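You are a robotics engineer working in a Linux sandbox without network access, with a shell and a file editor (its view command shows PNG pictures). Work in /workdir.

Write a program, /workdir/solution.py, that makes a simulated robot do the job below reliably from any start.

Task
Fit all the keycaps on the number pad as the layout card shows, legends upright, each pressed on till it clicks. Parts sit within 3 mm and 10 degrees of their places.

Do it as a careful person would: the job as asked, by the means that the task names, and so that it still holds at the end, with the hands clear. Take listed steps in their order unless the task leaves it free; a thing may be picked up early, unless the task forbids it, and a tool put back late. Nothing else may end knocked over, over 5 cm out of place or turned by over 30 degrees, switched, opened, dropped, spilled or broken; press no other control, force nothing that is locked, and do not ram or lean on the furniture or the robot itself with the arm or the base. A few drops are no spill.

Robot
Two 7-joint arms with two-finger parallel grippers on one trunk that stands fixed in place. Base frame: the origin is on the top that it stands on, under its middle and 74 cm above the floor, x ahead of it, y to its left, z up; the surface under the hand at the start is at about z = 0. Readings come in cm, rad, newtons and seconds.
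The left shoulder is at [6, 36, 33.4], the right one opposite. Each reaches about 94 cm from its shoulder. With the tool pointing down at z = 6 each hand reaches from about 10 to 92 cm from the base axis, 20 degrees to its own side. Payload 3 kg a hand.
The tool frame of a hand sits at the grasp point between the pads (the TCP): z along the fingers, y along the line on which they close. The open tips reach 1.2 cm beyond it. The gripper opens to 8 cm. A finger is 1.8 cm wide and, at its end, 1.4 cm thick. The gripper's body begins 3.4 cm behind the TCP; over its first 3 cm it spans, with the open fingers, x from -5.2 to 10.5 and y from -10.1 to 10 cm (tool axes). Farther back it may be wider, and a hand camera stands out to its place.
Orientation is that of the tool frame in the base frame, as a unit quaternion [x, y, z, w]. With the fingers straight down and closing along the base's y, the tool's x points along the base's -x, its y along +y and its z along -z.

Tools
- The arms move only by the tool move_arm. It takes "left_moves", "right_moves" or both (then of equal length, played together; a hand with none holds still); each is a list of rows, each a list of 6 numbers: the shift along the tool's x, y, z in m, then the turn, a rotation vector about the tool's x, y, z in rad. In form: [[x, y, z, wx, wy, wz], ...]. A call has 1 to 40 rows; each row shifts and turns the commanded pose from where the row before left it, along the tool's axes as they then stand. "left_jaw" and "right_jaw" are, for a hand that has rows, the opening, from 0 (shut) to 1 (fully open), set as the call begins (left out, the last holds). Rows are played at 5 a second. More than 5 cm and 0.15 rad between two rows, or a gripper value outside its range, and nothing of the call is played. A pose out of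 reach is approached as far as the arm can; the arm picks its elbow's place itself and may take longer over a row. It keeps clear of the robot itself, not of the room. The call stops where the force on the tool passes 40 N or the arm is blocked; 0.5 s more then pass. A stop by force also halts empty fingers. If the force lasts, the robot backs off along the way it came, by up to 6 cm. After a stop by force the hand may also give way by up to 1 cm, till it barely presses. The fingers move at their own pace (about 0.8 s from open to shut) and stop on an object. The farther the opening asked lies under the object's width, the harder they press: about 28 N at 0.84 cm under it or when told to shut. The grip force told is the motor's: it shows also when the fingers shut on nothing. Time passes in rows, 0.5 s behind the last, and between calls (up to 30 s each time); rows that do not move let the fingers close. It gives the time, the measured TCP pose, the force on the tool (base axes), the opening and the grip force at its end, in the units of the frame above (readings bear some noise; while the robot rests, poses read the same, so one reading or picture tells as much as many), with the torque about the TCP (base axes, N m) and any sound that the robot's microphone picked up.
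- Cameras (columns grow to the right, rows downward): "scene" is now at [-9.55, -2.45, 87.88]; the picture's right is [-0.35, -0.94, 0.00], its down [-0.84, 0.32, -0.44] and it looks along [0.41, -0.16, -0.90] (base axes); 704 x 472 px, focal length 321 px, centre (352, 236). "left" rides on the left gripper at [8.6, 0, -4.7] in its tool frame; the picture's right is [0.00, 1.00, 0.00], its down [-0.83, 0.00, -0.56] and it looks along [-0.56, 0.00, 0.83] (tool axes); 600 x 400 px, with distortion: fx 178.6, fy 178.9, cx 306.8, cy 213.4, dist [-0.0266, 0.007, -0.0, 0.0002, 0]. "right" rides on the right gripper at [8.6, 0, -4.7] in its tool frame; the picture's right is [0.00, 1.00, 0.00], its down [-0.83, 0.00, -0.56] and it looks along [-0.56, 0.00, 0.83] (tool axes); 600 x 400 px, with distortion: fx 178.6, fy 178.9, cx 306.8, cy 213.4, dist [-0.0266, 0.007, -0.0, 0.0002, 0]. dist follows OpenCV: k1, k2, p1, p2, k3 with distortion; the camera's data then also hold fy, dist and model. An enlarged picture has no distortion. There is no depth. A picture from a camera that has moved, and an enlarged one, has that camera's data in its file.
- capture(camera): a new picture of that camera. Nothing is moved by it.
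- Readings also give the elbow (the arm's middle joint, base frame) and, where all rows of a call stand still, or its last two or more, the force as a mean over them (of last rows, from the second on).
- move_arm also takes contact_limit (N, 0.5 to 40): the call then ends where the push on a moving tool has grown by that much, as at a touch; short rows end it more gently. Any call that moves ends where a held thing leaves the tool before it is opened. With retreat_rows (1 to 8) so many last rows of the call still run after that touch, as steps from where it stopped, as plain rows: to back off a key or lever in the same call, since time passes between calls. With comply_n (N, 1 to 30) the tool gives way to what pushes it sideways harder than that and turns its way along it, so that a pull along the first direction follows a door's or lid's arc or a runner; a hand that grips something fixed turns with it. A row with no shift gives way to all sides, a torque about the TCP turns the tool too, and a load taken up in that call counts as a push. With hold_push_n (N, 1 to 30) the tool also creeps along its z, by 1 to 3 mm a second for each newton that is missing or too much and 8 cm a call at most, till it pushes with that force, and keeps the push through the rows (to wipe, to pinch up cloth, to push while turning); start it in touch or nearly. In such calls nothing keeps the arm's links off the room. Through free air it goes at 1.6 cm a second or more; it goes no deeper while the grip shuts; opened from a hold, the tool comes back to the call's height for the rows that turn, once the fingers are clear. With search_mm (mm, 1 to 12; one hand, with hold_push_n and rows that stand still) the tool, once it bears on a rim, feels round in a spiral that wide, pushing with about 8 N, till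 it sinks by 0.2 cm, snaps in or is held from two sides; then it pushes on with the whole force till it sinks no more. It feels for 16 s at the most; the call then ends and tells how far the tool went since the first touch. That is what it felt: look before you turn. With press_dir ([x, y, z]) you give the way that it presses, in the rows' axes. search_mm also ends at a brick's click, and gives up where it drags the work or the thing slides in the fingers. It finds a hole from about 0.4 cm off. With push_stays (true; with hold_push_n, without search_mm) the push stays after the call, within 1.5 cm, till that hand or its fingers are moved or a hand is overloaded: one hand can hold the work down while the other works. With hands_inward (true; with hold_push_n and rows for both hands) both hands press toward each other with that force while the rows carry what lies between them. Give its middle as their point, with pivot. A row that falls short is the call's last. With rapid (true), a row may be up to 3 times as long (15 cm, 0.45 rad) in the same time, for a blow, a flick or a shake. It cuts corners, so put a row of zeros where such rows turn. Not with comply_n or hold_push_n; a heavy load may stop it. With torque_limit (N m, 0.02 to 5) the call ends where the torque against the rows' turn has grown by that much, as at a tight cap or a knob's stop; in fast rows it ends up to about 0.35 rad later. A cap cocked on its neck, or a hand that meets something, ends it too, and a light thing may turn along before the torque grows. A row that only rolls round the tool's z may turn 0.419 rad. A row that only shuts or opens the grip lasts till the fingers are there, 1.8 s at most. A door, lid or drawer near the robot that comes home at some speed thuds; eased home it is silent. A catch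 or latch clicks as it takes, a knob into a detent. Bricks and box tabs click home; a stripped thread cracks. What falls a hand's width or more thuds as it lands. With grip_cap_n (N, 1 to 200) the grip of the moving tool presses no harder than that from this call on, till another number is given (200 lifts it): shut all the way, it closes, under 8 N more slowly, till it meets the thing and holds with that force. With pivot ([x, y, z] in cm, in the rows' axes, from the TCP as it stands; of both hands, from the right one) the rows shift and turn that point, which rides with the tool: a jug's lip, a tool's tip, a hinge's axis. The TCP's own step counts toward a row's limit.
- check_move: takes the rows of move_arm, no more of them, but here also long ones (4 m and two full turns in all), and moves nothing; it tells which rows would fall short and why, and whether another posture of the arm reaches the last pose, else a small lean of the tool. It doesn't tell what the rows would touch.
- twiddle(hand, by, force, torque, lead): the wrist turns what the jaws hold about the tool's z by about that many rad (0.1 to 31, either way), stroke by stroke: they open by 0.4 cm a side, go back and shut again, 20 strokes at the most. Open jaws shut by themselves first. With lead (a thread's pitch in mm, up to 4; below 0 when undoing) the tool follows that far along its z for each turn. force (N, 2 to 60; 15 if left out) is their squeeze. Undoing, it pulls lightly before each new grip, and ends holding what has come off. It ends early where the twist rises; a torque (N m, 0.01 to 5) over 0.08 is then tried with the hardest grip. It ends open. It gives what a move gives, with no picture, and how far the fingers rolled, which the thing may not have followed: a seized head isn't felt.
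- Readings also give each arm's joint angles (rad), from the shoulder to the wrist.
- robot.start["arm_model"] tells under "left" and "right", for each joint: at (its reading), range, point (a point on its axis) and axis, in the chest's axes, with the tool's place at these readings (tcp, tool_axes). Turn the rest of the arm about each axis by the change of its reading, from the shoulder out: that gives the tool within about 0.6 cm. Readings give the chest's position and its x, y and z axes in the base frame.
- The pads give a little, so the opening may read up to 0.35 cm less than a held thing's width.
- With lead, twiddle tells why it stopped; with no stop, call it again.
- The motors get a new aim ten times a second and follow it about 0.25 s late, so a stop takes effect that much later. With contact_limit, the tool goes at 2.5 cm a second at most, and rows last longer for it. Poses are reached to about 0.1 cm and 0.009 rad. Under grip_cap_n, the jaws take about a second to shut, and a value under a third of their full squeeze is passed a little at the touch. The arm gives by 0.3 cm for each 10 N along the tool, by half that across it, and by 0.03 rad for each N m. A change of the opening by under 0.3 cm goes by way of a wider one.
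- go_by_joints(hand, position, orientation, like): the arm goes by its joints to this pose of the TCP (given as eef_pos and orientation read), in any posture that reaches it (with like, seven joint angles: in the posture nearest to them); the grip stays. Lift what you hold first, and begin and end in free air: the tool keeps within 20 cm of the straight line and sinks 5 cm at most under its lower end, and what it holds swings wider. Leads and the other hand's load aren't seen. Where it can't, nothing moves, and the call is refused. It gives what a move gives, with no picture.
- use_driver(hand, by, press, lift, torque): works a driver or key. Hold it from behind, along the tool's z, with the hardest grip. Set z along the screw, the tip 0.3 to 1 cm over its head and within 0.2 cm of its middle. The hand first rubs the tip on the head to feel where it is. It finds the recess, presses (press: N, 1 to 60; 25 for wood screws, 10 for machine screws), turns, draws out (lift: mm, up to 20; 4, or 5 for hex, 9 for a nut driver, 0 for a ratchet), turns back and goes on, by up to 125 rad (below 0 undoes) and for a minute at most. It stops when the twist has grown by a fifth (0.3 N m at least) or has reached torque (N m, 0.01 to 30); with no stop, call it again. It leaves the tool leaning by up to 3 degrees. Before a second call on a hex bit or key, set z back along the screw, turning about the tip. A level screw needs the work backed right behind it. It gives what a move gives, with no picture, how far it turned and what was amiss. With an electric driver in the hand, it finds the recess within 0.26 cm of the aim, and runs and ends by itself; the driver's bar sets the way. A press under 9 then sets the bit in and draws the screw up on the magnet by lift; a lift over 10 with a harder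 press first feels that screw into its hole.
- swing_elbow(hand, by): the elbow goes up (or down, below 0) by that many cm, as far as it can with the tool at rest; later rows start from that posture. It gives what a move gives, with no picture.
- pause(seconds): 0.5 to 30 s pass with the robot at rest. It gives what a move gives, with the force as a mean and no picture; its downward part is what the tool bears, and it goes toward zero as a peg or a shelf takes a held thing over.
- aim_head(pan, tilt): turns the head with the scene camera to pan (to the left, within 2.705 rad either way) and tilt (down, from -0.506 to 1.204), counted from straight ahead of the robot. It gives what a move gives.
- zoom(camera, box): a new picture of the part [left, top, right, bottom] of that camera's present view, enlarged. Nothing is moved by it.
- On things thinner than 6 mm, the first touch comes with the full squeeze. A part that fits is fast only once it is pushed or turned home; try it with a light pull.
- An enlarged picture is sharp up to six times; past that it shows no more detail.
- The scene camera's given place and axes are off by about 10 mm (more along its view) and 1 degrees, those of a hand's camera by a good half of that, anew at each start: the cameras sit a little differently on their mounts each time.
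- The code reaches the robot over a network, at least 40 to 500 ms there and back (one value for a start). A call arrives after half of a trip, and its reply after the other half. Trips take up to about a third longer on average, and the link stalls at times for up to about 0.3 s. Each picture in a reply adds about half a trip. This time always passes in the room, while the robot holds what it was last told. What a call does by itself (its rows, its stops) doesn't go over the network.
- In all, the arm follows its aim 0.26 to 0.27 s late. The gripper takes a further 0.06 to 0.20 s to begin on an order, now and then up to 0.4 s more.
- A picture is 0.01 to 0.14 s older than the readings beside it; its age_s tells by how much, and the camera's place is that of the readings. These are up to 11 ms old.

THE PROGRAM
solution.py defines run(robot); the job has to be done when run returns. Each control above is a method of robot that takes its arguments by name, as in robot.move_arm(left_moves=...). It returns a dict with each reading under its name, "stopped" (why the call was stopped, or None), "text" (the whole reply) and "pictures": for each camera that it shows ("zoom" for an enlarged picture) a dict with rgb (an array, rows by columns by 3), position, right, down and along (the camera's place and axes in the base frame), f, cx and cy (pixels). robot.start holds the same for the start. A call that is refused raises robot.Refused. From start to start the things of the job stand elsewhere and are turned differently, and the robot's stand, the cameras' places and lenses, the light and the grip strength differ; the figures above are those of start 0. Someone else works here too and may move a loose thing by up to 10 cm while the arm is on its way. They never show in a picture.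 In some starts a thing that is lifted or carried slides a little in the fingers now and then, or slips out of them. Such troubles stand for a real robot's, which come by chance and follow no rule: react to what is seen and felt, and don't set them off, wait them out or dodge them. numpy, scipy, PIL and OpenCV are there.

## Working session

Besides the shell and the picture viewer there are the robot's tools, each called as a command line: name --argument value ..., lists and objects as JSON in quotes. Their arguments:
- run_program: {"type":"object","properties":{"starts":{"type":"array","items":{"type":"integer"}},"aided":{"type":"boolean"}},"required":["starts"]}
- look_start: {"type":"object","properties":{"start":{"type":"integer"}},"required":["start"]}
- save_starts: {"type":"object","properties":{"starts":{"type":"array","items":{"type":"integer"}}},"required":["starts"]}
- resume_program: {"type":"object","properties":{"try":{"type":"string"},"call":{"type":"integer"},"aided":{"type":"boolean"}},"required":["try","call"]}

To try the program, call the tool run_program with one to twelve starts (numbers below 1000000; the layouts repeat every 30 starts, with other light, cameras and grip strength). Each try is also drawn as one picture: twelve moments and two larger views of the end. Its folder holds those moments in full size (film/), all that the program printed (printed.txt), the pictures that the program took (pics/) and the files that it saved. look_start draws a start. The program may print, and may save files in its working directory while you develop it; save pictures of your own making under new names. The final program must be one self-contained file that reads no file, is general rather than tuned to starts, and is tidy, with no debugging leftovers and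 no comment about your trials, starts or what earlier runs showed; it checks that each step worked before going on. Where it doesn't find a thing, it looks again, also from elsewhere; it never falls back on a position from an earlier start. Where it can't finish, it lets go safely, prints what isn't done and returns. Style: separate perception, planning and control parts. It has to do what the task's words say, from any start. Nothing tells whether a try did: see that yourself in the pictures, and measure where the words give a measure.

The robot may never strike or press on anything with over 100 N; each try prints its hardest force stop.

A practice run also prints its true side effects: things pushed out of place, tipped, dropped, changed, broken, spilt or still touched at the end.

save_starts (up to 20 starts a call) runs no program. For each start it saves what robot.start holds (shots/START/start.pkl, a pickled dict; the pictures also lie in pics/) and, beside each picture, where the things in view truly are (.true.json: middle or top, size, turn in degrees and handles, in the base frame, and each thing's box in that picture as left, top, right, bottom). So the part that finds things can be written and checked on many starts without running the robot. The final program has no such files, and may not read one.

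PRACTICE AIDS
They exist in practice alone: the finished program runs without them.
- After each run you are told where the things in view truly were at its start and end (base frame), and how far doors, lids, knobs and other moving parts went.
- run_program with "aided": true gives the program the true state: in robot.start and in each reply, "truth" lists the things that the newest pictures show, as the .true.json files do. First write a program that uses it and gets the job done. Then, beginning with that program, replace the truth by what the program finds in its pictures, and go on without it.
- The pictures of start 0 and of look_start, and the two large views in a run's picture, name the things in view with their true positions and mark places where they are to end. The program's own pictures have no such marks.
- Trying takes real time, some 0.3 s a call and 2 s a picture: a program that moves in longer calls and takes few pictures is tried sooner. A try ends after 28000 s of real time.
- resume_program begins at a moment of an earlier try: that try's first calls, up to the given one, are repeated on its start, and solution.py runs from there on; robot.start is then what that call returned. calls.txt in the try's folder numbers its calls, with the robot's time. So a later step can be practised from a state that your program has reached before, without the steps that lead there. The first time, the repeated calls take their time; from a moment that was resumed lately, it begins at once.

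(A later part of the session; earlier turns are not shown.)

```bash
cd /workdir; cat src/p0.py src/p1.py
```

```text
"""Fit the keycaps on the number pad as the layout card shows.

Lengths are in cm and angles in degrees, in the robot's base frame, unless a name says otherwise.
"""
import re
from contextlib import suppress
from dataclasses import dataclass, replace

import cv2
import numpy as np
from scipy.optimize import least_squares, linear_sum_assignment
from scipy.spatial.transform import Rotation

# ======================================================================================
# The parts
# ======================================================================================

KEY_PITCH = 1.905
# Each key's first column and row, width and height on the pad's grid of 4 by 5.
GRID = ([(c, r, 1, 1) for r in range(4) for c in range(3)]
        + [(3, 0, 1, 1), (3, 1, 1, 2), (3, 3, 1, 2), (0, 4, 2, 1), (2, 4, 1, 1)])
# Each key's middle in the pad's frame: x to the right, y toward the name.
KEY_XY = KEY_PITCH * np.array([(c + w / 2 - 2, 2.5 - r - h / 2) for c, r, w, h in GRID])
KEYS = range(len(GRID))
CAP_BASE, CAP_TOP, CAP_HEIGHT = 1.8, 1.33, 1.14
TRAY_SIDE, TRAY_FLOOR = 18.0, 0.4


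def spin(yaw):
    return Rotation.from_euler('z', yaw, degrees=True)


def wrap(angle, period=360):
    return (angle + period / 2) % period - period / 2


# ======================================================================================
# Perception
# ======================================================================================

class View:
    """A picture with its pinhole camera; `error` corrects the camera's stated mounting."""

    def __init__(self, picture, error=None):
        self.picture = picture
        self.rgb = np.asarray(picture['rgb'])[..., :3]
        self.centre = np.array([picture['cx'], picture['cy']], float)
        self.correct(np.zeros(7) if error is None else error)
        self.grey = cv2.GaussianBlur(self.rgb.mean(2).astype(np.float32), (0, 0), 0.7)
        self._tints = None

    def correct(self, error):
        """error: shift and turn (rad) in the camera's axes, then the focal length's share."""
        axes = np.array([self.picture[k] for k in ('right', 'down', 'along')], float).T
        self.position = np.array(self.picture['position']) + axes @ error[:3]
        self.axes = axes @ Rotation.from_rotvec(error[3:6]).as_matrix()
        self.f = self.picture['f'] * (1 + error[6])
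        return self

    def project(self, points):
        local = (np.asarray(points) - self.position) @ self.axes
        return local[..., :2] / np.maximum(local[..., 2:], 0.1) * self.f + self.centre

    def locate(self, pixels, z):
        """Where the pixels' rays meet the level z."""
        flat = (np.asarray(pixels, float) - self.centre) / self.f
        rays = np.concatenate([flat, np.ones_like(flat[..., :1])], -1) @ self.axes.T
        return self.position + rays * (z - self.position[2]) / np.minimum(rays[..., 2:], -0.02)

    def scale(self, point):
        """Pixels to the cm at a point."""
        return self.f / np.linalg.norm(point - self.position)

    def shows(self, points, border=2):
        pixels = self.project(points)
        return np.all((pixels > border) & (pixels < np.array(self.rgb.shape[1::-1]) - border), -1)

    def sample(self, image, points):
        pixels = self.project(points).astype(np.float32)
        return cv2.remap(image, pixels[..., 0], pixels[..., 1], cv2.INTER_LINEAR)

    @property
    def tints(self):
        """Redness, blueness and brightness as logarithms, against the work top's grey."""
        if self._tints is None:
            log = np.log(cv2.GaussianBlur(self.rgb.astype(np.float32), (0, 0), 1.0) + 5)
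            tints = np.dstack([log[..., 0] - log[..., 1], log[..., 2] - log[..., 1], log.mean(2)])
            rows, columns = np.mgrid[:tints.shape[0]:6, :tints.shape[1]:6]
            ground = self.locate(np.dstack([columns, rows]), 0)
            on_top = (abs(ground[..., 0] - 25) < 21) & (abs(ground[..., 1]) < 42)
            grey = tints[::6, ::6][on_top] if on_top.sum() > 200 else tints.reshape(-1, 3)
            self._tints = tints - np.median(grey, 0).astype(np.float32)
        return self._tints

    def colours(self):
        """Masks of the three colours that the caps come in."""
        red, blue = self.tints[..., 0], self.tints[..., 1]
        return {'teal': red < -0.25,
                'orange': (red > 0.35) & (blue < -0.15),
                'cream': (red - blue > 0.11) & (red < 0.25) & (red > -0.05) & (blue > -0.5)}


def blobs(mask, least=8):
    """The outlines of a mask's patches."""
    outlines = cv2.findContours(mask.astype(np.uint8), cv2.RETR_CCOMP, cv2.CHAIN_APPROX_NONE)
    if not outlines[0]:
        return []
    return [o[:, 0] for o, link in zip(outlines[0], outlines[1][0])
            if link[3] < 0 and cv2.contourArea(o) >= least]


def middle(outline):
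    moments = cv2.moments(cv2.convexHull(outline.astype(np.float32)))
    return np.array([moments['m10'], moments['m01']]) / max(moments['m00'], 1e-9)


def area(view, outline, z):
    """An outline's area in square cm, if it lies at the level z."""
    return cv2.contourArea(view.locate(cv2.convexHull(outline)[:, 0], z)[:, :2].astype(np.float32))


def opened(mask, size):
    return cv2.morphologyEx(mask.astype(np.uint8), cv2.MORPH_OPEN, np.ones((size, size), np.uint8))


def closed(mask, size):
    return cv2.morphologyEx(mask.astype(np.uint8), cv2.MORPH_CLOSE, np.ones((size, size), np.uint8))


# ---- the layout card -----------------------------------------------------------------

TILE_SCALE = 1.24  # a cm of a cap's top, measured on the card's tiles at the pad's own size
FACE_CELL = 0.03
LEGIBLE = 0.7


@dataclass
class Legend:
    colour: str
    face: np.ndarray


def face_grid(key, margin):
    """Points on the printed part of a cap's top (a long cap's first square), as a picture."""
    reach = np.arange(-19 - margin, 20 + margin) * FACE_CELL
    x, y = np.meshgrid(reach, -reach)
    extra = cap_size(key)
    return np.dstack([x - extra[0] / 2, y + extra[1] / 2, np.full_like(x, CAP_HEIGHT)])


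def find_chart(view):
    """The picture box round the card's chart of keys: the largest teal patch with orange."""
    colours = view.colours()
    best = None
    for outline in blobs(closed(colours['teal'] | colours['orange'], 5), 150):
        x, y, w, h = cv2.boundingRect(outline)
        teal, orange = (colours[c][y:y + h, x:x + w].sum() for c in ('teal', 'orange'))
        if 0.15 * teal < orange < 0.5 * teal and 0.8 < h / w < 1.7 and (best is None or teal > best[0]):
            best = teal, (x - 0.1 * w, y - 0.1 * h, x + 1.1 * w, y + 1.1 * h)


def read_chart(view):
    """The look of every key, from a view that the chart fills; None if it can't be read."""
    box = find_chart(view)
    if box is None:
        return None
    light = view.tints[..., 2]
    inside = light > cv2.medianBlur(light, 5) - 0.04
    tiles = [(cv2.contourArea(cv2.convexHull(o)), middle(o), colour)
             for colour, mask in view.colours().items() for o in blobs(opened(mask & inside, 3), 300)]
    size = (box[2] - box[0]) * (box[3] - box[1]) / 36
    tiles = [t for t in tiles if 0.4 * size < t[0] < 2.8 * size
             and box[0] < t[1][0] < box[2] and box[1] < t[1][1] < box[3]]
    if len(tiles) < len(GRID):
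        return None
    seen = np.array([t[1] for t in tiles])
    guess = (KEY_XY - KEY_XY.mean(0)) / KEY_XY.std(0) * [1, -1] * seen.std(0) + seen.mean(0)
    for _ in range(4):
        order = linear_sum_assignment(np.linalg.norm(guess[:, None] - seen, axis=2) ** 2)[1]
        warp = cv2.findHomography(KEY_XY, seen[order])[0]
        guess = cv2.perspectiveTransform(KEY_XY[None], warp)[0]
    if np.abs(guess - seen[order]).max() > 0.08 * np.sqrt(size):
        return None
    legends = []
    for key in KEYS:
        face = face_grid(key, 0)[..., :2]
        corner = cap_size(key) / 2 * [-1, 1]
        pixels = cv2.perspectiveTransform(KEY_XY[key] + corner + TILE_SCALE * (face - corner), warp)
        pixels = pixels.astype(np.float32)
        legends.append(Legend(tiles[order[key]][2], cv2.remap(view.grey, pixels, None, cv2.INTER_LINEAR)))
    return legends


# ---- keycaps -------------------------------------------------------------------------

def cap_size(key):
    """A cap's extra length along its x and y, over that of a square one."""
    return KEY_PITCH * (np.array(GRID[key][2:]) - 1.0)


def rounded_square(side, extra, radius, z):
    angles = np.radians([q + a for q in (0, 90, 180, 270) for a in (1, 30, 60, 89)])
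    arc = np.c_[np.cos(angles), np.sin(angles)]
    return np.c_[np.sign(arc) * ((side + extra) / 2 - radius) + radius * arc, np.full(len(arc), z)]


def cap_shape(extra):
    """Points whose hull is a cap, about the middle of its base."""
    return np.vstack([rounded_square(CAP_BASE, extra, 0.11, 0), rounded_square(CAP_TOP, extra, 0.2, CAP_HEIGHT)])


def outside(pixels, corners):
    """How far the pixels lie outside the corners' hull."""
    hull = corners[cv2.convexHull(corners.astype(np.float32), returnPoints=False)[:, 0]]
    edges = np.roll(hull, -1, 0) - hull
    normals = np.c_[edges[:, 1], -edges[:, 0]] / (np.linalg.norm(edges, axis=1)[:, None] + 1e-9)
    return (pixels @ normals.T - (hull * normals).sum(1)).max(1)


def trace(view, outline):
    """A patch's outline anew, halfway between its own colour and that round it."""
    x, y, w, h = cv2.boundingRect(outline)
    pad = max(6, min(w, h) // 4)
    x0, y0 = max(x - pad, 0), max(y - pad, 0)
    tints = view.tints[y0:y + h + pad, x0:x + w + pad]
    patch = cv2.fillConvexPoly(np.zeros(tints.shape[:2], np.uint8), cv2.convexHull(outline - [x0, y0]), 1)
    near = cv2.dilate(patch, np.ones((pad, pad), np.uint8))
    if near.all():
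        return outline
    own, ground = np.median(tints[patch > 0], 0), np.median(tints[near == 0], 0)
    way = (own - ground)[:2]
    share = (tints[..., :2] - ground[:2]) @ way / (way @ way + 1e-6)
    core = cv2.erode(patch, np.ones((pad, pad), np.uint8))
    found = blobs(opened(((share > 0.5) & (near > 0) & (tints[..., 2] > own[2] - 0.9)) | (core > 0), 3))
    return max(found, key=cv2.contourArea) + [x0, y0] if found else outline


@dataclass
class Cap:
    """A cap's pose (the middle of its base, and its turn); if it stands upright, also its outline in a view."""
    key: int
    position: np.ndarray
    turn: Rotation
    sighting: tuple = None

    @property
    def yaw(self):
        """Taken from the more level one of its x and y."""
        x, y = self.turn.apply([[1, 0, 0], [0, 1, 0]])
        return np.degrees(np.arctan2(x[1], x[0]) if abs(x[2]) <= abs(y[2]) else np.arctan2(-y[0], y[1]))

    @property
    def middle(self):
        return self.place([0, 0, CAP_HEIGHT / 2])

    @property
    def points(self):
        return self.place(cap_shape(cap_size(self.key)))

    def place(self, points):
        points = np.asarray(points, float)
        return self.turn.apply(points.reshape(-1, 3)).reshape(points.shape) + self.position


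def read_legend(view, cap, legend, margin=4):
    """How well the cap's top bears the legend (up to 1), and where that puts the cap."""
    face = view.sample(view.grey, cap.place(face_grid(cap.key, margin)))
    scores = cv2.matchTemplate(face, legend.face, cv2.TM_CCOEFF_NORMED)
    row, column = np.unravel_index(scores.argmax(), scores.shape)
    return scores.max(), cap.place(np.array([column - margin, margin - row, 0]) * FACE_CELL)


def shows_cap(view, cap, legend):
    """Whether the view shows the cap just where it is thought to be."""
    score, position = read_legend(view, cap, legend, margin=12)
    return score > LEGIBLE and np.linalg.norm(position - cap.position) < 0.17


def cap_outlines(view, colour):
    """Outlines of the patches of that colour that are as large as a cap."""
    scale = view.scale(view.locate(np.array(view.rgb.shape[1::-1]) / 2, 0.6))
    coloured = view.colours()[colour]
    mask = closed(opened(coloured, 2), max(3, int(0.3 * scale)))
    for patch in blobs(mask):
        if cv2.contourArea(patch) < 14 * scale ** 2:
            cv2.fillPoly(mask, [patch], 1)
    outlines = []
    for patch in blobs(opened(mask, max(3, int(0.3 * scale))), 0.4 * scale ** 2):
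        if 1.2 < area(view, patch, 0.6) < 14 and view.shows(view.locate(patch, 0.6), 3).all():
            if coloured[cv2.fillPoly(np.zeros_like(mask), [patch], 1) > 0].mean() > 0.6:
                outlines.append(trace(view, patch))
    return outlines


def fit_cap(cap):
    """The cap, shifted and turned on its level till it fills its outline; and the misfit in cm."""
    view, outline = cap.sighting
    outline, scale = outline[::max(1, len(outline) // 80)].astype(float), view.scale(cap.middle)
    shape = cap_shape(cap_size(cap.key))

    def moved(change):
        return replace(cap, position=cap.position + np.r_[change[:2], 0], turn=spin(change[2]) * cap.turn)

    def misfit(change):
        bleed = change[3]
        return np.r_[outside(outline, view.project(moved(change).place(shape))) / scale - bleed, 2 * bleed]

    fit = least_squares(misfit, np.zeros(4), loss='cauchy', f_scale=0.04, x_scale='jac', max_nfev=30, ftol=1e-4)
    return moved(fit.x), np.percentile(np.abs(fit.fun), 70)


def fit_upright(view, outline, key):
    """An upright cap of that key's size in an outline; which way its legend faces is left open."""
    level = TRAY_FLOOR / 2
    centre, sides, angle = cv2.minAreaRect(view.locate(outline, level + 0.45)[:, :2].astype(np.float32))
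    extra = cap_size(key)
    if (sides[0] > sides[1]) != (extra[0] > extra[1]):
        angle += 90
    return min((fit_cap(Cap(key, np.r_[centre, level], spin(angle + off), (view, outline)))
                for off in ((0,) if extra.any() else (0, 45))), key=lambda fit: fit[1])


def best_reading(view, cap, key, legends):
    """A fitted cap taken for that key: its score, and its pose with the legend's way up."""
    same = np.array_equal(cap_size(key), cap_size(cap.key))
    quarters = range(4) if not cap_size(key).any() else (0, 2) if same else (1, 3)
    trials = [replace(cap, key=key, turn=spin(cap.yaw + 90 * q)) for q in quarters]
    return max(((read_legend(view, trial, legends[key])[0], trial) for trial in trials), key=lambda r: r[0])


def find_caps(views, legends, keys):
    """The upright caps of those keys that the views show, by key."""
    spots = []
    for view in views:
        for colour in {legends[key].colour for key in keys}:
            for outline in cap_outlines(view, colour):
                long = max(cv2.minAreaRect(view.locate(outline, 0.6)[:, :2].astype(np.float32))[1]) > 3.15
                alike = [k for k in KEYS if legends[k].colour == colour and cap_size(k).any() == long]
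                cap, misfit = fit_upright(view, outline, alike[0]) if alike else (None, np.inf)
                if misfit < 0.12:
                    readings = {k: best_reading(view, cap, k, legends) for k in alike}
                    spots.append((max(score for score, _ in readings.values()), cap.position, readings))
    distinct = []
    for spot in sorted(spots, key=lambda spot: -spot[0]):
        if spot[0] > LEGIBLE and all(np.linalg.norm(spot[1] - other[1]) > 1.2 for other in distinct):
            distinct.append(spot)
    scores = np.array([[spot[2].get(k, [0])[0] for k in KEYS] for spot in distinct]).reshape(-1, len(KEYS))
    return {key: distinct[i][2][key][1] for i, key in zip(*linear_sum_assignment(-scores))
            if key in keys and scores[i, key] > max(LEGIBLE, distinct[i][0] - 0.04)}
```

```bash
cd /workdir; cat src/p1b.py src/p1c.py
```

```text
# ---- the number pad ------------------------------------------------------------------

STEM_LEVEL = 2.3
SEATED_LEVEL, RESTING_LEVEL = 2.24, 2.4  # a cap's base: clicked home, and loose on its stem
SEATED_TOP = SEATED_LEVEL + CAP_HEIGHT
PRESSED_TOP = SEATED_TOP - 0.35  # at the end of the key's travel


@dataclass
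class Frame:
    """The place and turn of something that lies flat."""
    x: float
    y: float
    yaw: float

    def place(self, local, z):
        local = np.asarray(local, float)
        return spin(self.yaw).apply(np.insert(local, 2, z, -1)) + [self.x, self.y, 0]


class Pad(Frame):
    def cap(self, key, level=SEATED_LEVEL):
        return Cap(key, self.place(KEY_XY[key], level), spin(self.yaw))

    @property
    def points(self):
        """The corners of the room that it takes up with its caps."""
        return np.vstack([self.place([[x, y] for x in (-4.5, 4.5) for y in (-5.4, 6.3)], z) for z in (0, SEATED_TOP)])


def stem_mask(view):
    return (view.tints[..., 0] > 0.4) & (view.tints[..., 1] > -0.22)


def find_pad(views, covers, region):
    """The pad's rough pose in an area (x0, x1, y0, y1); covers: the colours of the caps on it."""
    cell = 0.2
    xs, ys = np.arange(region[0] - 6, region[1] + 6, cell), np.arange(region[2] - 6, region[3] + 6, cell)
    ground = np.dstack([*np.meshgrid(xs, ys, indexing='ij'), np.zeros((len(xs), len(ys)))])
    maps = {}
    for view in views:
        for colour, mask in dict(view.colours(), stem=stem_mask(view)).items():
            level = STEM_LEVEL if colour == 'stem' else SEATED_TOP
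            seen = view.sample(mask.astype(np.float32), ground + [0, 0, level])
            maps[colour] = np.maximum(maps.get(colour, 0), seen)
    for colour in maps:
        maps[colour] = cv2.GaussianBlur(maps[colour], (0, 0), 1.2 if colour == 'stem' else 2.5)
    maps['stem'] = np.minimum(2.2 * maps['stem'], 1.2)
    edge = int(6 / cell)
    best = 0, None
    for yaw in range(-180, 180, 3):
        shifts = np.round(Pad(0, 0, yaw).place(KEY_XY, 0)[:, :2] / cell).astype(int) + edge
        score = sum(maps[covers.get(key, 'stem')][i:len(xs) - 2 * edge + i, j:len(ys) - 2 * edge + j]
                    for key, (i, j) in enumerate(shifts))
        i, j = np.unravel_index(score.argmax(), score.shape)
        if score[i, j] > best[0]:
            best = score[i, j], Pad(xs[i + edge], ys[j + edge], yaw)
    return best[1] if best[0] > 8 else None


def see_stems(view, pad, keys, reach=0.7):
    """The pixels of those keys' bare stems that lie near where the pad would have them."""
    scale = view.scale(pad.place([0, 0], STEM_LEVEL))
    found = [o for o in blobs(closed(stem_mask(view), max(1, int(0.12 * scale))))
             if 0.22 < area(view, o, STEM_LEVEL) < 0.8]
    if not found:
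        return {}
    pixels = np.array([middle(o) for o in found])
    places = view.locate(pixels, STEM_LEVEL)
    seen = {}
    for key in keys:
        gaps = np.linalg.norm(places - pad.place(KEY_XY[key], STEM_LEVEL), axis=1)
        if gaps.min() < reach:
            seen[key] = pixels[gaps.argmin()]
    return seen


def track_pad(view, pad, seated, legends, in_the_way):
    """The pad's exact pose from its stems and seated caps, with the keys seen; None if it has gone.

    in_the_way: points whose hull hides a part of the picture.
    """
    screen = view.project(in_the_way)

    def in_sight(key):
        point = pad.place(KEY_XY[key], SEATED_TOP if key in seated else STEM_LEVEL)
        ray, scale = view.position - point, view.scale(point)
        return (view.shows(point, 0.8 * scale) and outside(view.project(point[None]), screen)[0] > 0.4 * scale
                and np.hypot(*ray[:2]) < 0.9 * ray[2])

    expected = [key for key in KEYS if in_sight(key)]
    stems = see_stems(view, pad, [key for key in expected if key not in seated])
    marks = {key: (view.locate(pixel, STEM_LEVEL), 1.0) for key, pixel in stems.items()}
    for key in set(expected) & set(seated):
        score, position = read_legend(view, pad.cap(key), legends[key], margin=16)
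        if score > LEGIBLE:
            marks[key] = position, 0.3
    if not marks or len(marks) < 0.65 * len(expected):
        return None, []

    def misfit(change):
        trial = Pad(*(change + [pad.x, pad.y, pad.yaw]))
        gaps = [weight * (place - trial.place(KEY_XY[key], 0))[:2] for key, (place, weight) in marks.items()]
        return np.r_[np.ravel(gaps), 0.02 * change]

    change = least_squares(misfit, np.zeros(3), loss='soft_l1', f_scale=0.03).x
    return Pad(*(change + [pad.x, pad.y, pad.yaw])), list(marks)


def calibrate(sightings, pad):
    """A hand camera's mounting error and the pad's pose, from stems seen from several sides."""
    spread = np.array([1.0] * 3 + [0.02] * 3 + [0.0002])

    def misfit(numbers):
        trial = Pad(*(numbers[7:10] + [pad.x, pad.y, pad.yaw]))
        gaps = [view.correct(numbers[:7]).locate(list(stems.values()), STEM_LEVEL)
                - trial.place(KEY_XY[list(stems)], STEM_LEVEL) for view, stems in sightings]
        return np.r_[np.vstack(gaps)[:, :2].ravel(), 0.02 * numbers[:7] / spread]

    fit = least_squares(misfit, np.zeros(10), loss='soft_l1', f_scale=0.03, x_scale='jac')
    return fit.x[:7], Pad(*(fit.x[7:] + [pad.x, pad.y, pad.yaw])), np.median(np.abs(misfit(fit.x)))


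# ---- the rest of the work top --------------------------------------------------------

def rectangles(view, masks):
    """The pose and the sides of each large, oblong patch that one of the masks covers on the work top."""
    cell = 0.25
    xs, ys = np.arange(4, 58, cell), np.arange(-66, 66, cell)
    ground = np.dstack([*np.meshgrid(xs, ys), np.full((len(ys), len(xs)), 0.6)])
    for mask in masks:
        patches = opened(closed(view.sample(mask.astype(np.float32), ground) > 0.5, 3), 3)
        for outline in blobs(opened(cv2.fillPoly(patches, blobs(patches), 1), 13), 50 / cell ** 2):
            (x, y), sides, angle = cv2.minAreaRect((outline * cell + [xs[0], ys[0]]).astype(np.float32))
            if cv2.contourArea(outline) * cell ** 2 > 0.75 * np.prod(sides):
                yield Frame(x, y, angle), np.array(sides)


def find_flat_things(view, pad):
    """The dark square trays; and the boards with another job's parts on them, each with its sides."""
    red, blue, light = np.moveaxis(view.tints, 2, 0)
    dark = [opened(light < -darkness, 3) for darkness in (0.45, 0.35, 0.6, 0.8, 0.25)]
    pale = [(red - blue > warmth) & (light > 0) | (abs(red - blue) > 0.2) for warmth in (0.035, 0.06)]
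    found = rectangles(view, dark + pale)
    trays, boards = [], []
    for frame, sides in sorted(found, key=lambda patch: (abs(patch[1] - TRAY_SIDE).max() > 1.3) * (1 + 1 / patch[1].prod())):
        if all(np.hypot(frame.x - other.x, frame.y - other.y) > 8 for other in trays + [pad] + [b for b, _ in boards]):
            if abs(sides - TRAY_SIDE).max() <= 1.3:
                trays.append(frame)
            elif 20 < frame.x < 48 and sides.min() < TRAY_SIDE - 2 and sides.max() < 25:
                boards.append((frame, sides))
    return trays, boards


def find_tents(view):
    """The ends of the front foot of every folded card that stands behind the work."""
    tints = view.tints
    warmth = tints[..., 0] - tints[..., 1]
    paper = (warmth + 0.35 * tints[..., 2] > 0.11) | (abs(warmth) > 0.08)
    rows, columns = np.mgrid[:paper.shape[0], :paper.shape[1]]
    ground = view.locate(np.dstack([columns, rows]), 0)
    behind = (abs(ground[..., 0] - 55) < 13) & (ground[..., 1] > -42) & (ground[..., 1] < 75)
    feet = []
    for outline in blobs(opened(closed(paper & behind, 4), 4), 500):
        hull = cv2.convexHull(view.locate(outline, 0)[:, :2].astype(np.float32))
        corners = cv2.approxPolyDP(hull, 1.0, True)[:, 0]
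        edges = [(a, b) for a, b in zip(corners, np.roll(corners, -1, 0))
                 if abs(a[1] - b[1]) > max(10, 1.5 * abs(a[0] - b[0]))]
        if edges:
            foot = min(edges, key=lambda edge: edge[0][0] + edge[1][0])
            feet.append(np.array(sorted(foot, key=lambda end: end[1]), float))
    return feet


class SceneMap:
    """Turns places that the scene camera gives into true ones, learnt from the hands' cameras."""

    def __init__(self):
        self.seen, self.true = [], []
        self.terms = np.zeros((3, 2))

    @staticmethod
    def basis(points):
        return np.insert((np.asarray(points)[..., :2] - [28, 0]) / 100, 2, 1, -1)

    def __call__(self, points):
        return np.asarray(points)[..., :2] + self.basis(points) @ self.terms

    def learn(self, seen, true):
        self.seen.append(seen[:2])
        self.true.append(true[:2])
        basis = self.basis(self.seen)
        self.terms = np.linalg.solve(basis.T @ basis + 0.006 * np.eye(3),
                                     basis.T @ (np.array(self.true) - self.seen))

# ---- caps that have tumbled ----------------------------------------------------------

# A cap's edges by their corners (four of the base, four of the top) and the faces that meet there.
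EDGES = np.array([edge for i, j in ((0, 1), (1, 2), (2, 3), (3, 0))
                  for edge in ((i, j, i, 4), (i + 4, j + 4, i, 5), (j, j + 4, i, j))])
FACE_NORMALS = np.array([[0, -1, 0.2], [1, 0, 0.2], [0, 1, 0.2], [-1, 0, 0.2], [0, 0, -1], [0, 0, 1]], np.float32)
BEARINGS = 12
STRAY_MISFIT = 0.6


def cap_corners(key):
    """A cap's corners, about its middle."""
    signs = np.array([[-1, -1], [1, -1], [1, 1], [-1, 1]])
    return np.vstack([np.c_[signs * (side + cap_size(key)) / 2, np.full(4, z * CAP_HEIGHT)]
                      for side, z in ((CAP_BASE - 0.04, -0.5), (CAP_TOP, 0.5))]).astype(np.float32)


class Clues:
    """For every pixel of a view, how far (in cm) it is to a colour and to an edge of each bearing."""

    def __init__(self, view, colour, point):
        self.view, scale = view, view.scale(point)
        mask = closed(opened(view.colours()[colour], 3), int(0.3 * scale))
        self.to_colour = cv2.distanceTransform(1 - mask, cv2.DIST_L2, 3) / scale
        tints = cv2.GaussianBlur(view.tints * np.float32([1, 1, 2]), (0, 0), 0.025 * scale)
        dx, dy = (cv2.Sobel(tints, cv2.CV_32F, *order) for order in ((1, 0), (0, 1)))
        strongest = (dx ** 2 + dy ** 2).argmax(2)[..., None]
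        dx, dy = (np.take_along_axis(d, strongest, 2)[..., 0] for d in (dx, dy))
        grain = np.median(np.hypot(dx, dy))
        edges = cv2.Canny(*(np.int16(np.clip(100 * d / grain, -2e4, 2e4)) for d in (dx, dy)), 200, 350, L2gradient=True)
        bearing = np.degrees(np.arctan2(dy, dx)) + 90
        self.to_edge = np.array([cv2.distanceTransform(
            np.uint8((edges == 0) | (abs(wrap(bearing - 180 * b / BEARINGS, 180)) > 17)), cv2.DIST_L2, 3)
            for b in range(BEARINGS)]) / np.float32(scale)

    def index(self, pixels):
        columns, rows = np.moveaxis(np.clip(pixels + 0.5, 0, np.array(self.to_colour.shape[::-1]) - 1).astype(int), -1, 0)
        return rows, columns

    def misfit(self, corners, middles, turns, slack):
        """For many poses of a cap at once: from 0, where its edges and colour are all there, up to 2."""
        pixels = self.view.project(middles[:, None] + corners @ turns.transpose(0, 2, 1)).astype(np.float32)
        facing = ((self.view.position - middles)[:, None] @ turns)[:, 0] @ FACE_NORMALS.T > 0.8
        starts, spans = pixels[:, EDGES[:, 0]], pixels[:, EDGES[:, 1]] - pixels[:, EDGES[:, 0]]
        weights = (facing[:, EDGES[:, 2]] | facing[:, EDGES[:, 3]]) * np.hypot(spans[..., 0], spans[..., 1])
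        bearings = np.round(np.arctan2(spans[..., 1], spans[..., 0]) * BEARINGS / np.pi).astype(int) % BEARINGS
        gaps = sum(np.minimum(self.to_edge[(bearings, *self.index(starts + share * spans))], slack)
                   for share in (0.2, 0.5, 0.8)) / 3
        inner = 0.85 * pixels + 0.15 * pixels.mean(1, keepdims=True)
        return ((gaps * weights).sum(1) / weights.sum(1) + np.minimum(self.to_colour[self.index(inner)], slack).mean(1)) / slack


def odd_spots(view, colours, known):
    """Where the view shows one of the colours on something that is not known (as a set of points)."""
    masks = view.colours()
    mask = opened(np.any([masks[colour] for colour in colours], 0), 2)
    for points in known:
        hull = cv2.convexHull(view.project(points).astype(np.int32))
        cv2.fillConvexPoly(mask, hull, 0)
        cv2.polylines(mask, [hull], True, 0, 1 + int(0.8 * view.scale(points.mean(0))))
    return [view.locate(middle(outline), 0.7) for outline in blobs(opened(closed(mask, 3), 3))
            if 0.7 < area(view, outline, 0.7) < 14]


def find_stray(views, key, colour, places, free):
    """A cap of that key's size and colour, lying in any way with its middle near one of the places.

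    Gives the cap and its misfit; the search narrows a crowd of random poses down to the best one.
    free: tells for points whether a cap's middle could be there.
    """
    clues, corners = [Clues(view, colour, places.mean(0)) for view in views], cap_corners(key)
    rim = 0.35 * np.vstack([np.eye(3), -np.eye(3)])
    coloured = sum(clue.to_colour[clue.index(clue.view.project(places[:, None] + rim))].max(1) < 0.1 for clue in clues)
    places = places[coloured >= len(clues) - 1]
    if not len(places):
        return None, np.inf

    def misfits(middles, turns, slack):
        parts = [slice(first, first + 5000) for first in range(0, len(middles), 5000)]
        return np.concatenate([np.mean([clue.misfit(corners, middles[part], turns[part], slack) for clue in clues], 0)
                               + ~free(middles[part]) for part in parts])

    random = np.random.default_rng(0)
    count = int(np.clip(60 * len(places), 30000, 250000))
    middles = places[random.integers(len(places), size=count)] + random.uniform(-0.1, 0.1, (count, 3))
    turns = Rotation.from_quat(random.normal(size=(count, 4))).as_matrix()
    for crowd, slack, rounds in ((4000, 0.35, 12), (1000, 0.22, 25), (200, 0.14, 40), (40, 0.1, 80)):
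        scores = misfits(middles, turns, slack)
        best = np.argsort(scores)[:crowd]
        middles, turns, scores = middles[best], turns[best], scores[best]
        for _ in range(rounds):
            stride = slack * random.uniform(0.05, 0.6, (len(best), 1))
            shifted = middles + stride * random.normal(size=middles.shape)
            turned = Rotation.from_rotvec(1.3 * stride * random.normal(size=middles.shape)).as_matrix() @ turns
            trial = misfits(shifted, turned, slack)
            better = trial < scores
            middles[better], turns[better], scores[better] = shifted[better], turned[better], trial[better]
    turn = Rotation.from_matrix(turns[scores.argmin()])
    return Cap(key, middles[scores.argmin()] - turn.apply([0, 0, CAP_HEIGHT / 2]), turn), scores.min()
```

```bash
cd /workdir; cat src/p2.py
```

```text
# ======================================================================================
# Planning
# ======================================================================================

# A hand's pose is an array: the TCP's x, y, z, its yaw, and its pitch from pointing down.
# At yaw 0 the camera is on the robot's side; a pitch above 0 raises the camera.
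SHOULDERS = {'left': np.array([6.0, 36.0, 33.4]), 'right': np.array([6.0, -36.0, 33.4])}
OUTWARD = {'left': 1, 'right': -1}
CENTRE = np.array([28.0, 0, 0])

# Parts of the hand, in the tool's axes.
CAMERA = np.array([8.6, 0, -4.7])
TIPS = np.array([0, 0, 1.2])
PINCH = np.array([-0.7, 0, 1.2])
PRESS = np.array([-0.9, 0, 1.2])

PITCH = 15  # leaning thus, the fingers dip between seated caps with a corner only
GRIP_DEPTH = 0.4
SIGHTING = 4.5  # this far back from a grip, the hand's camera sees the cap best
EMPTY = 0.6  # fingers that shut farther than this hold no cap
CLEAR_LEVEL = 4.6  # whatever travels over the work top stays above this
TENT_HEIGHT, TENT_DEPTH, TENT_MARGIN = 27.0, 19.5, 1.3


def attitude(yaw, pitch):
    return spin(yaw) * Rotation.from_quat([0, 1, 0, 0]) * Rotation.from_euler('y', pitch, degrees=True)


def pose_at(point, yaw, pitch, part):
    """The hand's pose that brings a part of it to a point."""
    return np.r_[point - attitude(yaw, pitch).apply(part), yaw, pitch]


def parts_at(pose, parts):
    return attitude(*pose[3:]).apply(parts) + pose[:3]


def raised(pose, by):
    return pose + [0, 0, by, 0, 0]


def drawn_back(pose, by):
    """The pose drawn back along the fingers, and raised clear of the work."""
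    pose = np.r_[parts_at(pose, [0, 0, -by]), pose[3:]]
    return raised(pose, max(0, CLEAR_LEVEL - parts_at(pose, finger_points(0))[:, 2].min()))


def box_points(xs, ys, zs):
    return np.array(np.meshgrid(xs, ys, zs)).reshape(3, -1).T


def finger_points(opening):
    half = np.vstack([box_points([-0.9, 0, 0.9], opening / 2 + np.array([0, 0.7, 1.4]), [1.2]),
                      box_points([-0.9, 0.9], opening / 2 + np.array([0, 1.6]), [0.2]),
                      box_points([-0.9, 0, 0.9], [opening / 2 + 1.9], [-0.7]),
                      box_points([-1, 0, 1], [opening / 2 + 2.6], [-3.4])])
    return np.vstack([half, half * [1, -1, 1]])


HAND = np.vstack([box_points([-2.4, 2.4], np.linspace(-10.3, 10.3, 13), [-3.4]),
                  box_points([-3.2, 3.2], np.linspace(-10.3, 10.3, 13), [-6.5, -10]),
                  box_points([-5.2], np.linspace(-2.6, 2.6, 5), [-4.47, -5.6, -6.8, -8.2, -10]),
                  box_points([7.4, 9.6], [-1.4, 0, 1.4], [-4.0]), box_points([10.9], [-1.4, 0, 1.4], [-5.5, -7.5]),
                  [(5.2 * np.cos(a), 5.2 * np.sin(a), z) for a in np.radians(range(0, 360, 30))
                   for z in range(-28, -11, 4)]])
# The robot keeps these points of the hand that far from the arms' columns, and 6 cm less from the mast.
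GUARDED = np.array([[0, 0, -6.3], [9.9, 0, -6.3], [0, 8.4, -5.5], [0, -8.4, -5.5], [0, 0, -20]])
GUARDS = np.array([15.6, 10.85, 12.4, 12.4, 15.0]) - np.array([[0], [0], [6]])
POSTS = np.array([SHOULDERS['left'][:2], SHOULDERS['right'][:2], [0, 0]])


def tent_gap(points, foot):
    """How far the points stay from a folded card that stands behind its foot line."""
    along = (foot[1] - foot[0]) / np.linalg.norm(foot[1] - foot[0])
    offset = points[:, :2] - foot.mean(0)
    sideways = abs(offset @ along) - np.linalg.norm(foot[1] - foot[0]) / 2
    depth = abs(offset @ [along[1], -along[0]] - TENT_DEPTH / 2)
    slope = TENT_DEPTH / 2 / TENT_HEIGHT
    front = (depth - slope * (TENT_HEIGHT - points[:, 2])) / np.hypot(1, slope)
    return np.hypot(np.maximum(front, 0), np.maximum(sideways, 0)) + np.minimum(np.maximum(front, sideways), 0)


class Bench:
    """What stands on the work top: the folded cards, and the low things as upright blocks."""

    def __init__(self, tents, trays, boards, pad, seated, caps):
        self.tents, self.pad, self.caps = tents, pad, caps
        blocks = [('tray', tray.place([0, 0], TRAY_FLOOR), tray.yaw, [8.7, 8.7]) for tray in trays]
        blocks += [('rim', tray.place(8.7 * spin(side).apply([1, 0, 0])[:2], 0.9), tray.yaw + side, [0.6, 9.2])
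                   for tray in trays for side in (0, 90, 180, 270)]
        blocks += [('board', board.place([0, 0], level), board.yaw, sides / 2 - inset)
                   for board, sides in boards for level, inset in ((0.65, -0.2), (2.6, 1.1))]
        blocks += [('pad', pad.place([0, 0.45], 1.6), pad.yaw, [4.6, 5.95]),
                   ('stems', pad.place([0, 0], STEM_LEVEL), pad.yaw, [3.7, 4.65])]
        blocks += [('seated', pad.place(KEY_XY[key], PRESSED_TOP - 0.08), pad.yaw, 0.95 + cap_size(key) / 2)
                   for key in seated]
        for key, cap in caps.items():
            shape = spin(-cap.yaw).apply(cap.points - cap.middle)
            blocks.append((str(key), cap.middle + [0, 0, shape[:, 2].max()], cap.yaw, abs(shape[:, :2]).max(0) + 0.05))
        self.names, self.tops, yaws, self.halves = (np.array(column) for column in zip(*blocks))
        self.axes = Rotation.from_euler('z', yaws[:, None], degrees=True).as_matrix()[:, :2, :2]

    def covering(self, points):
        """For each point, which blocks it lies over."""
        local = np.einsum('nmi,mij->nmj', np.atleast_2d(points)[:, None, :2] - self.tops[:, :2], self.axes)
        return (abs(local) < self.halves).all(2)

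    def over(self, name, point):
        return self.covering(point)[0, self.names == name].any()

    def floor(self, point):
        return TRAY_FLOOR if self.over('tray', point) else 0.0

    def height(self, points, but=None):
        """The level of what lies under each point, leaving out one block: the stems, or a key's loose cap."""
        return np.where(self.covering(points) & (self.names != str(but)), self.tops[:, 2], 0).max(1)

    def shortfall(self, pose, opening, key):
        """How much higher a hand that is down at a cap must be to clear all else."""
        points = np.vstack([parts_at(pose, HAND) - [0, 0, 0.1], parts_at(pose, finger_points(opening))])
        points = points[points[:, 2] < 6]
        return (self.height(points, key) + 0.15 - points[:, 2]).max()

    def room(self, pose, opening=3.0):
        """The hand's room, beyond the margins, from the standing cards and the robot's columns."""
        points = parts_at(pose, np.vstack([GUARDED, HAND, finger_points(opening)]))
        posts = np.linalg.norm(points[:len(GUARDED), :2] - POSTS[:, None], axis=2) - GUARDS
        return min([3 * posts.min()] + [tent_gap(points, foot).min() - TENT_MARGIN for foot in self.tents])

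    def free(self, points):
        """Whether a loose cap's middle could be at the points."""
        return points[:, 2] > self.height(points, 'stems') + 0.3

    def places_round(self, point, reach):
        """Where the middle of a cap that has fallen near a point may be."""
        steps = np.arange(-reach, reach, 0.25)
        places = box_points(point[0] + steps, point[1] + steps, np.arange(0.5, 2.6, 0.25))
        places[:, 2] += self.height(places, 'stems')
        return places[places[:, 2] < self.height(places) + 1.8]

    def open_ground(self, point):
        """Whether a loose cap could lie at a point."""
        return (0 < point[0] < 58 and abs(point[1]) < 50 and self.height(point)[0] != 2.6 and all(
            tent_gap(np.array([[x, point[1], 0]]), foot)[0] > -0.5 for foot in self.tents for x in (point[0], point[0] - 8)))


def wrist_yaw(side, point, yaw):
    """That yaw as the wrist can take it at a point, and its margin to the wrist's stops."""
    offset = point[:2] - SHOULDERS[side][:2]
    easiest = np.degrees(np.arctan2(offset[1], offset[0])) - 45 * OUTWARD[side]
    turn = wrap(yaw - easiest)
    return easiest + turn, 164 - abs(turn)


def for_arm(side, pose):
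    return np.r_[pose[:3], wrist_yaw(side, pose, pose[3])[0], pose[4]]


def strain(side, pose):
    """How awkward a pose is for an arm: 0 is easy, infinite is out of the question."""
    root = parts_at(pose, [0, 0, -20.7])
    along = (pose[:3] - root) / 20.7
    crank = (SHOULDERS[side] - root) * [1, 1, 0]
    crank -= along * (crank @ along)
    crank /= np.linalg.norm(crank) + 1e-9
    reach, margin = np.linalg.norm(root + 8.8 * crank - SHOULDERS[side]), wrist_yaw(side, pose, pose[3])[1]
    if not 21.5 < reach < 70.5 or margin < 6 or crank[2] < -0.5:
        return np.inf
    return max(0, 30 - reach) / 6 + max(0, reach - 60) / 6 + max(0, 60 - margin) / 30 + 3 * max(0, -0.3 - crank[2])


def routes(bench, start, goal):
    """Ways from one pose to another that keep clear of the tall things, simplest first."""
    def shifted(pose, x, y, lift):
        aside = (parts_at(pose, [0, 0, 10]) - pose[:3])[:2]
        return np.r_[x + aside[0], y + aside[1], max(start[2], goal[2]) + lift, pose[3:]]

    ends = start, goal
    backs = [drawn_back(pose, 8) for pose in ends]
    between = np.clip((start[1] + goal[1]) / 2, -8, 8)
    ways = [[], [shifted(pose, min(pose[0], 31), pose[1], 0) for pose in ends],
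            [shifted(pose, 26, between, 2) for pose in ends], backs,
            [backs[0], *(shifted(pose, 26, between, 10) for pose in ends), backs[1]],
            [raised(pose, max(0, TENT_HEIGHT + 5 - pose[2])) for pose in ends]]
    least = min(0, bench.room(start) - 0.1, bench.room(goal) - 0.1)
    for way in ways:
        poses = [start] + way + [goal]
        if all(bench.room(pose) > least for a, b in zip(poses, poses[1:])
               for pose in np.linspace(a, b, 2 + int(abs(a - b)[:3].max() / 2 + abs(a - b)[3:].max() / 10))):
            yield poses[1:]


def cheapest_first(options):
    return sorted((option for option in options if option[0] < np.inf), key=lambda option: option[0])


# ---- taking and laying down caps -----------------------------------------------------

@dataclass
class Grip:
    """A way to take a cap."""
    twist: float  # the hand's yaw against the cap's
    pitch: float
    width: float  # of the cap between the fingers
    part: np.ndarray  # of the fingers; it comes over the cap's middle
    level: float  # and lies that much higher
    slack: float  # by how much the shut fingers' opening may fall short of the width

    @property
    def opening(self):
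        return self.width + 0.8

    def holds(self, opening):
        return max(self.width - self.slack, EMPTY) < opening < self.width + min(self.slack + 0.02, 0.5)

    def pose(self, side, cap):
        return for_arm(side, pose_at(cap.middle + [0, 0, self.level], cap.yaw + self.twist, self.pitch, self.part))


def carrying_pose(pose, held):
    """The pose raised till the held cap is clear of the work."""
    return raised(pose, max(0, CLEAR_LEVEL + 0.4 - parts_at(pose, held.points)[:, 2].min()))


def hover_pose(pose, key):
    """From the pose that lays a cap on its stem, the one that shows the stem beneath it."""
    return drawn_back(raised(pose, 2.0), 1.2 + 0.8 * cap_size(key).sum())


def seating_grips(bench, side, cap):
    """Shallow grips with which the arm can put the cap straight on its stem, with their costs."""
    for twist in (0, 90, 180, 270):
        extra = cap_size(cap.key)[0 if twist % 180 else 1]
        grip = Grip(twist, PITCH, 1.4 + extra, PINCH, CAP_HEIGHT / 2 - GRIP_DEPTH, 0.08)
        take, put = grip.pose(side, cap), grip.pose(side, bench.pad.cap(cap.key))
        room = min(bench.room(take, grip.opening), bench.room(put, grip.opening))
        if room > 0 and bench.shortfall(take, grip.opening, cap.key) < 0:
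            yield (strain(side, take) + strain(side, put) + max(0, 4 - room) / 2 + extra
                   + abs(take[3] - put[3]) / 400), grip


def righting_pitch(up):
    """The hand's pitch that sets a held cap most upright, and the tilt that is left; up: in the tool's axes."""
    pitches = np.arange(-28, 51)
    lifts = -up[2] * np.cos(np.radians(pitches)) + up[0] * np.sin(np.radians(pitches))
    return pitches[lifts.argmax()], np.degrees(np.arccos(min(lifts.max(), 1)))


def low_corner(pitch, inset):
    """The point of the fingers that lies level with their lowest corner, that far in from it."""
    return TIPS + np.sign(pitch) * (attitude(0, pitch).inv().apply([-inset, 0, 0]) - [0.9, 0, 0])


def fetching_grips(bench, side, cap):
    """Deep grips, also askew, to take a cap out of a tight place or to turn it over, with their costs.

    The fingers bite with their low corners: whole tips would span the cap's rounded edges and squeeze it out.
    """
    axes, highest = cap.turn.as_matrix(), min(cap.points[:, 2].max() - cap.middle[2] - 0.28, 0.45)
    leans = [(pitch, 0.2) for pitch in (PITCH, -14, 28, 40) + (() if cap.sighting else (-28,))]
    if (np.linalg.norm(POSTS - cap.middle[:2], axis=1) < GUARDS[:, 0]).any():
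        leans += [(pitch, inset) for pitch in range(44, 57) for inset in (0.2, 0.4)]
    for twist in range(0, 360, 15):
        closing = spin(cap.yaw + twist).apply([0, 1, 0])
        askew = np.degrees(np.arccos(min(abs(closing @ axes).max(), 1)))
        lengthwise = abs(closing @ axes[:, :2]) @ cap_size(cap.key) / KEY_PITCH
        if lengthwise > 0.6 and askew > 25:
            continue
        width = np.ptp(cap.points @ closing) + (0 if cap.sighting else 0.2)
        for pitch, inset in leans:
            grip = Grip(twist, pitch, width, low_corner(pitch, inset), -0.1, 3)
            take = grip.pose(side, cap)
            room = bench.room(take, grip.opening)
            if room > -0.5:
                grip.level += max(0, bench.shortfall(take, grip.opening, cap.key))
                if grip.level < highest and bench.room(drawn_back(take, SIGHTING), grip.opening) > -0.5:
                    tilt = righting_pitch(attitude(*take[3:]).inv().apply(axes[:, 2]))[1]
                    yield (strain(side, take) + max(0, 2.5 - room) + (1 + askew) * inset / 3 + 3 * inset
                           + abs(pitch) / 40 + tilt / 20 + 4 * grip.level + lengthwise * axes[2, 2]), grip


def free_spots(bench, key):
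    """Level places in the middle of the work top, roomiest first."""
    spots = box_points(np.arange(14, 38.0), np.arange(-24, 25.0), [0])
    spots[:, 2] = bench.height(spots)
    level, room = spots[:, 2] <= TRAY_FLOOR, np.zeros(len(spots))
    for radius in np.arange(1, 5.1, 0.5):
        for angle in range(0, 360, 20):
            level &= bench.height(spots + spin(angle).apply([radius, 0, 0])) == spots[:, 2]
        room[level] = radius
    order = np.argsort(np.linalg.norm(spots - CENTRE, axis=1) / 10 - room)
    return spread_out(spots[order][room[order] > 1.9 + cap_size(key).sum() / 2], 3)[:12]


def laying_poses(bench, side, held, opening, start):
    """Poses that set a held cap down on a free spot as upright as can be, best first."""
    pitch = righting_pitch(held.turn.apply([0, 0, 1]))[0]
    options = []
    for rank, spot in enumerate(free_spots(bench, held.key)):
        for yaw in range(0, 360, 30):
            pose = for_arm(side, pose_at(spot, yaw, pitch, held.middle))
            pose = raised(pose, spot[2] - parts_at(pose, held.points)[:, 2].min())
            short, room = max(0, bench.shortfall(pose, opening + 0.5, held.key)), bench.room(pose, opening)
            if short < 0.6 and room > 1:
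                options.append((strain(side, pose) + rank / 4 + 3 * short + abs(pose[3] - start[3]) / 150
                                + max(0, 6 - room) / 3, raised(pose, short)))
    return [pose for _, pose in cheapest_first(options)]


def pressing_poses(bench, side, cap):
    """Poses over a cap that lies on its stem, from which to look at it and press it, with their costs."""
    top = bench.pad.place(KEY_XY[cap.key], RESTING_LEVEL + CAP_HEIGHT + 2.5)
    for twist in (0, 90, 180, 270):
        pose = for_arm(side, pose_at(top, bench.pad.yaw + twist, PITCH, PRESS))
        if bench.room(raised(pose, -3)) > 0:
            yield strain(side, pose), pose


# ---- looking with a hand's camera ----------------------------------------------------

def spread_out(points, gap):
    """The points in their order, without those that lie near an earlier one."""
    kept = []
    for point in points:
        if all(np.linalg.norm(point - other) > gap for other in kept):
            kept.append(point)
    return kept


def round_about(frame, reach):
    return frame.x - reach, frame.x + reach, frame.y - reach, frame.y + reach


def looking_poses(bench, side, point, eyes, start):
    """Poses that bring the camera to one of the eyes (the earlier the better) with the point in sight."""
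    options = []
    for rank, eye in enumerate(eyes):
        for yaw in range(0, 360, 30):
            for pitch in (PITCH, 40):
                pose = for_arm(side, pose_at(point + eye, yaw, pitch, CAMERA))
                ray = attitude(*pose[3:]).inv().apply(-np.array(eye))
                if -1.0 < ray[0] / ray[2] < 0 and bench.room(pose) > 1.5:
                    options.append((strain(side, pose) + rank + pitch / 25 + abs(pose[3] - start[3]) / 100, pose))
    return [pose for _, pose in cheapest_first(options)]


def overhead_poses(bench, side, point, height, start):
    inward = np.clip(CENTRE - point, -height, height) * [1, 1, 0]
    return looking_poses(bench, side, point, [share * inward + [0, 0, height] for share in (0, 0.35, 0.7)], start)[:10]


def calibration_poses(bench, side):
    """Groups of poses round the pad; one of each group is to be visited."""
    centre = bench.pad.place([0, 0], 0)
    easiest = wrist_yaw(side, centre, -100 * OUTWARD[side])[0]
    groups = []
    for turn, pitch, height, aside in ((120, 15, 12, 0), (60, 15, 15, 4), (60, 5, 10, -4), (0, 15, 9, 0),
                                       (-50, 25, 12, 4), (-50, 15, 15, -4), (-110, 15, 11, 0)):
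        group = []
        for share, draw_in, lift in ((1, 0, 0), (1, 0.4, 3), (0.7, 0.4, 3), (0.7, 0.8, 6), (0.3, 0.8, 6)):
            yaw = easiest + share * turn * OUTWARD[side]
            point = centre + spin(yaw).apply([2, aside, height + lift]) + draw_in * (CENTRE - centre)
            pose = np.r_[point, yaw, pitch]
            if bench.room(pose) > 2.5 and strain(side, pose) < np.inf:
                group.append(pose)
        groups.append(group)
    return groups
```

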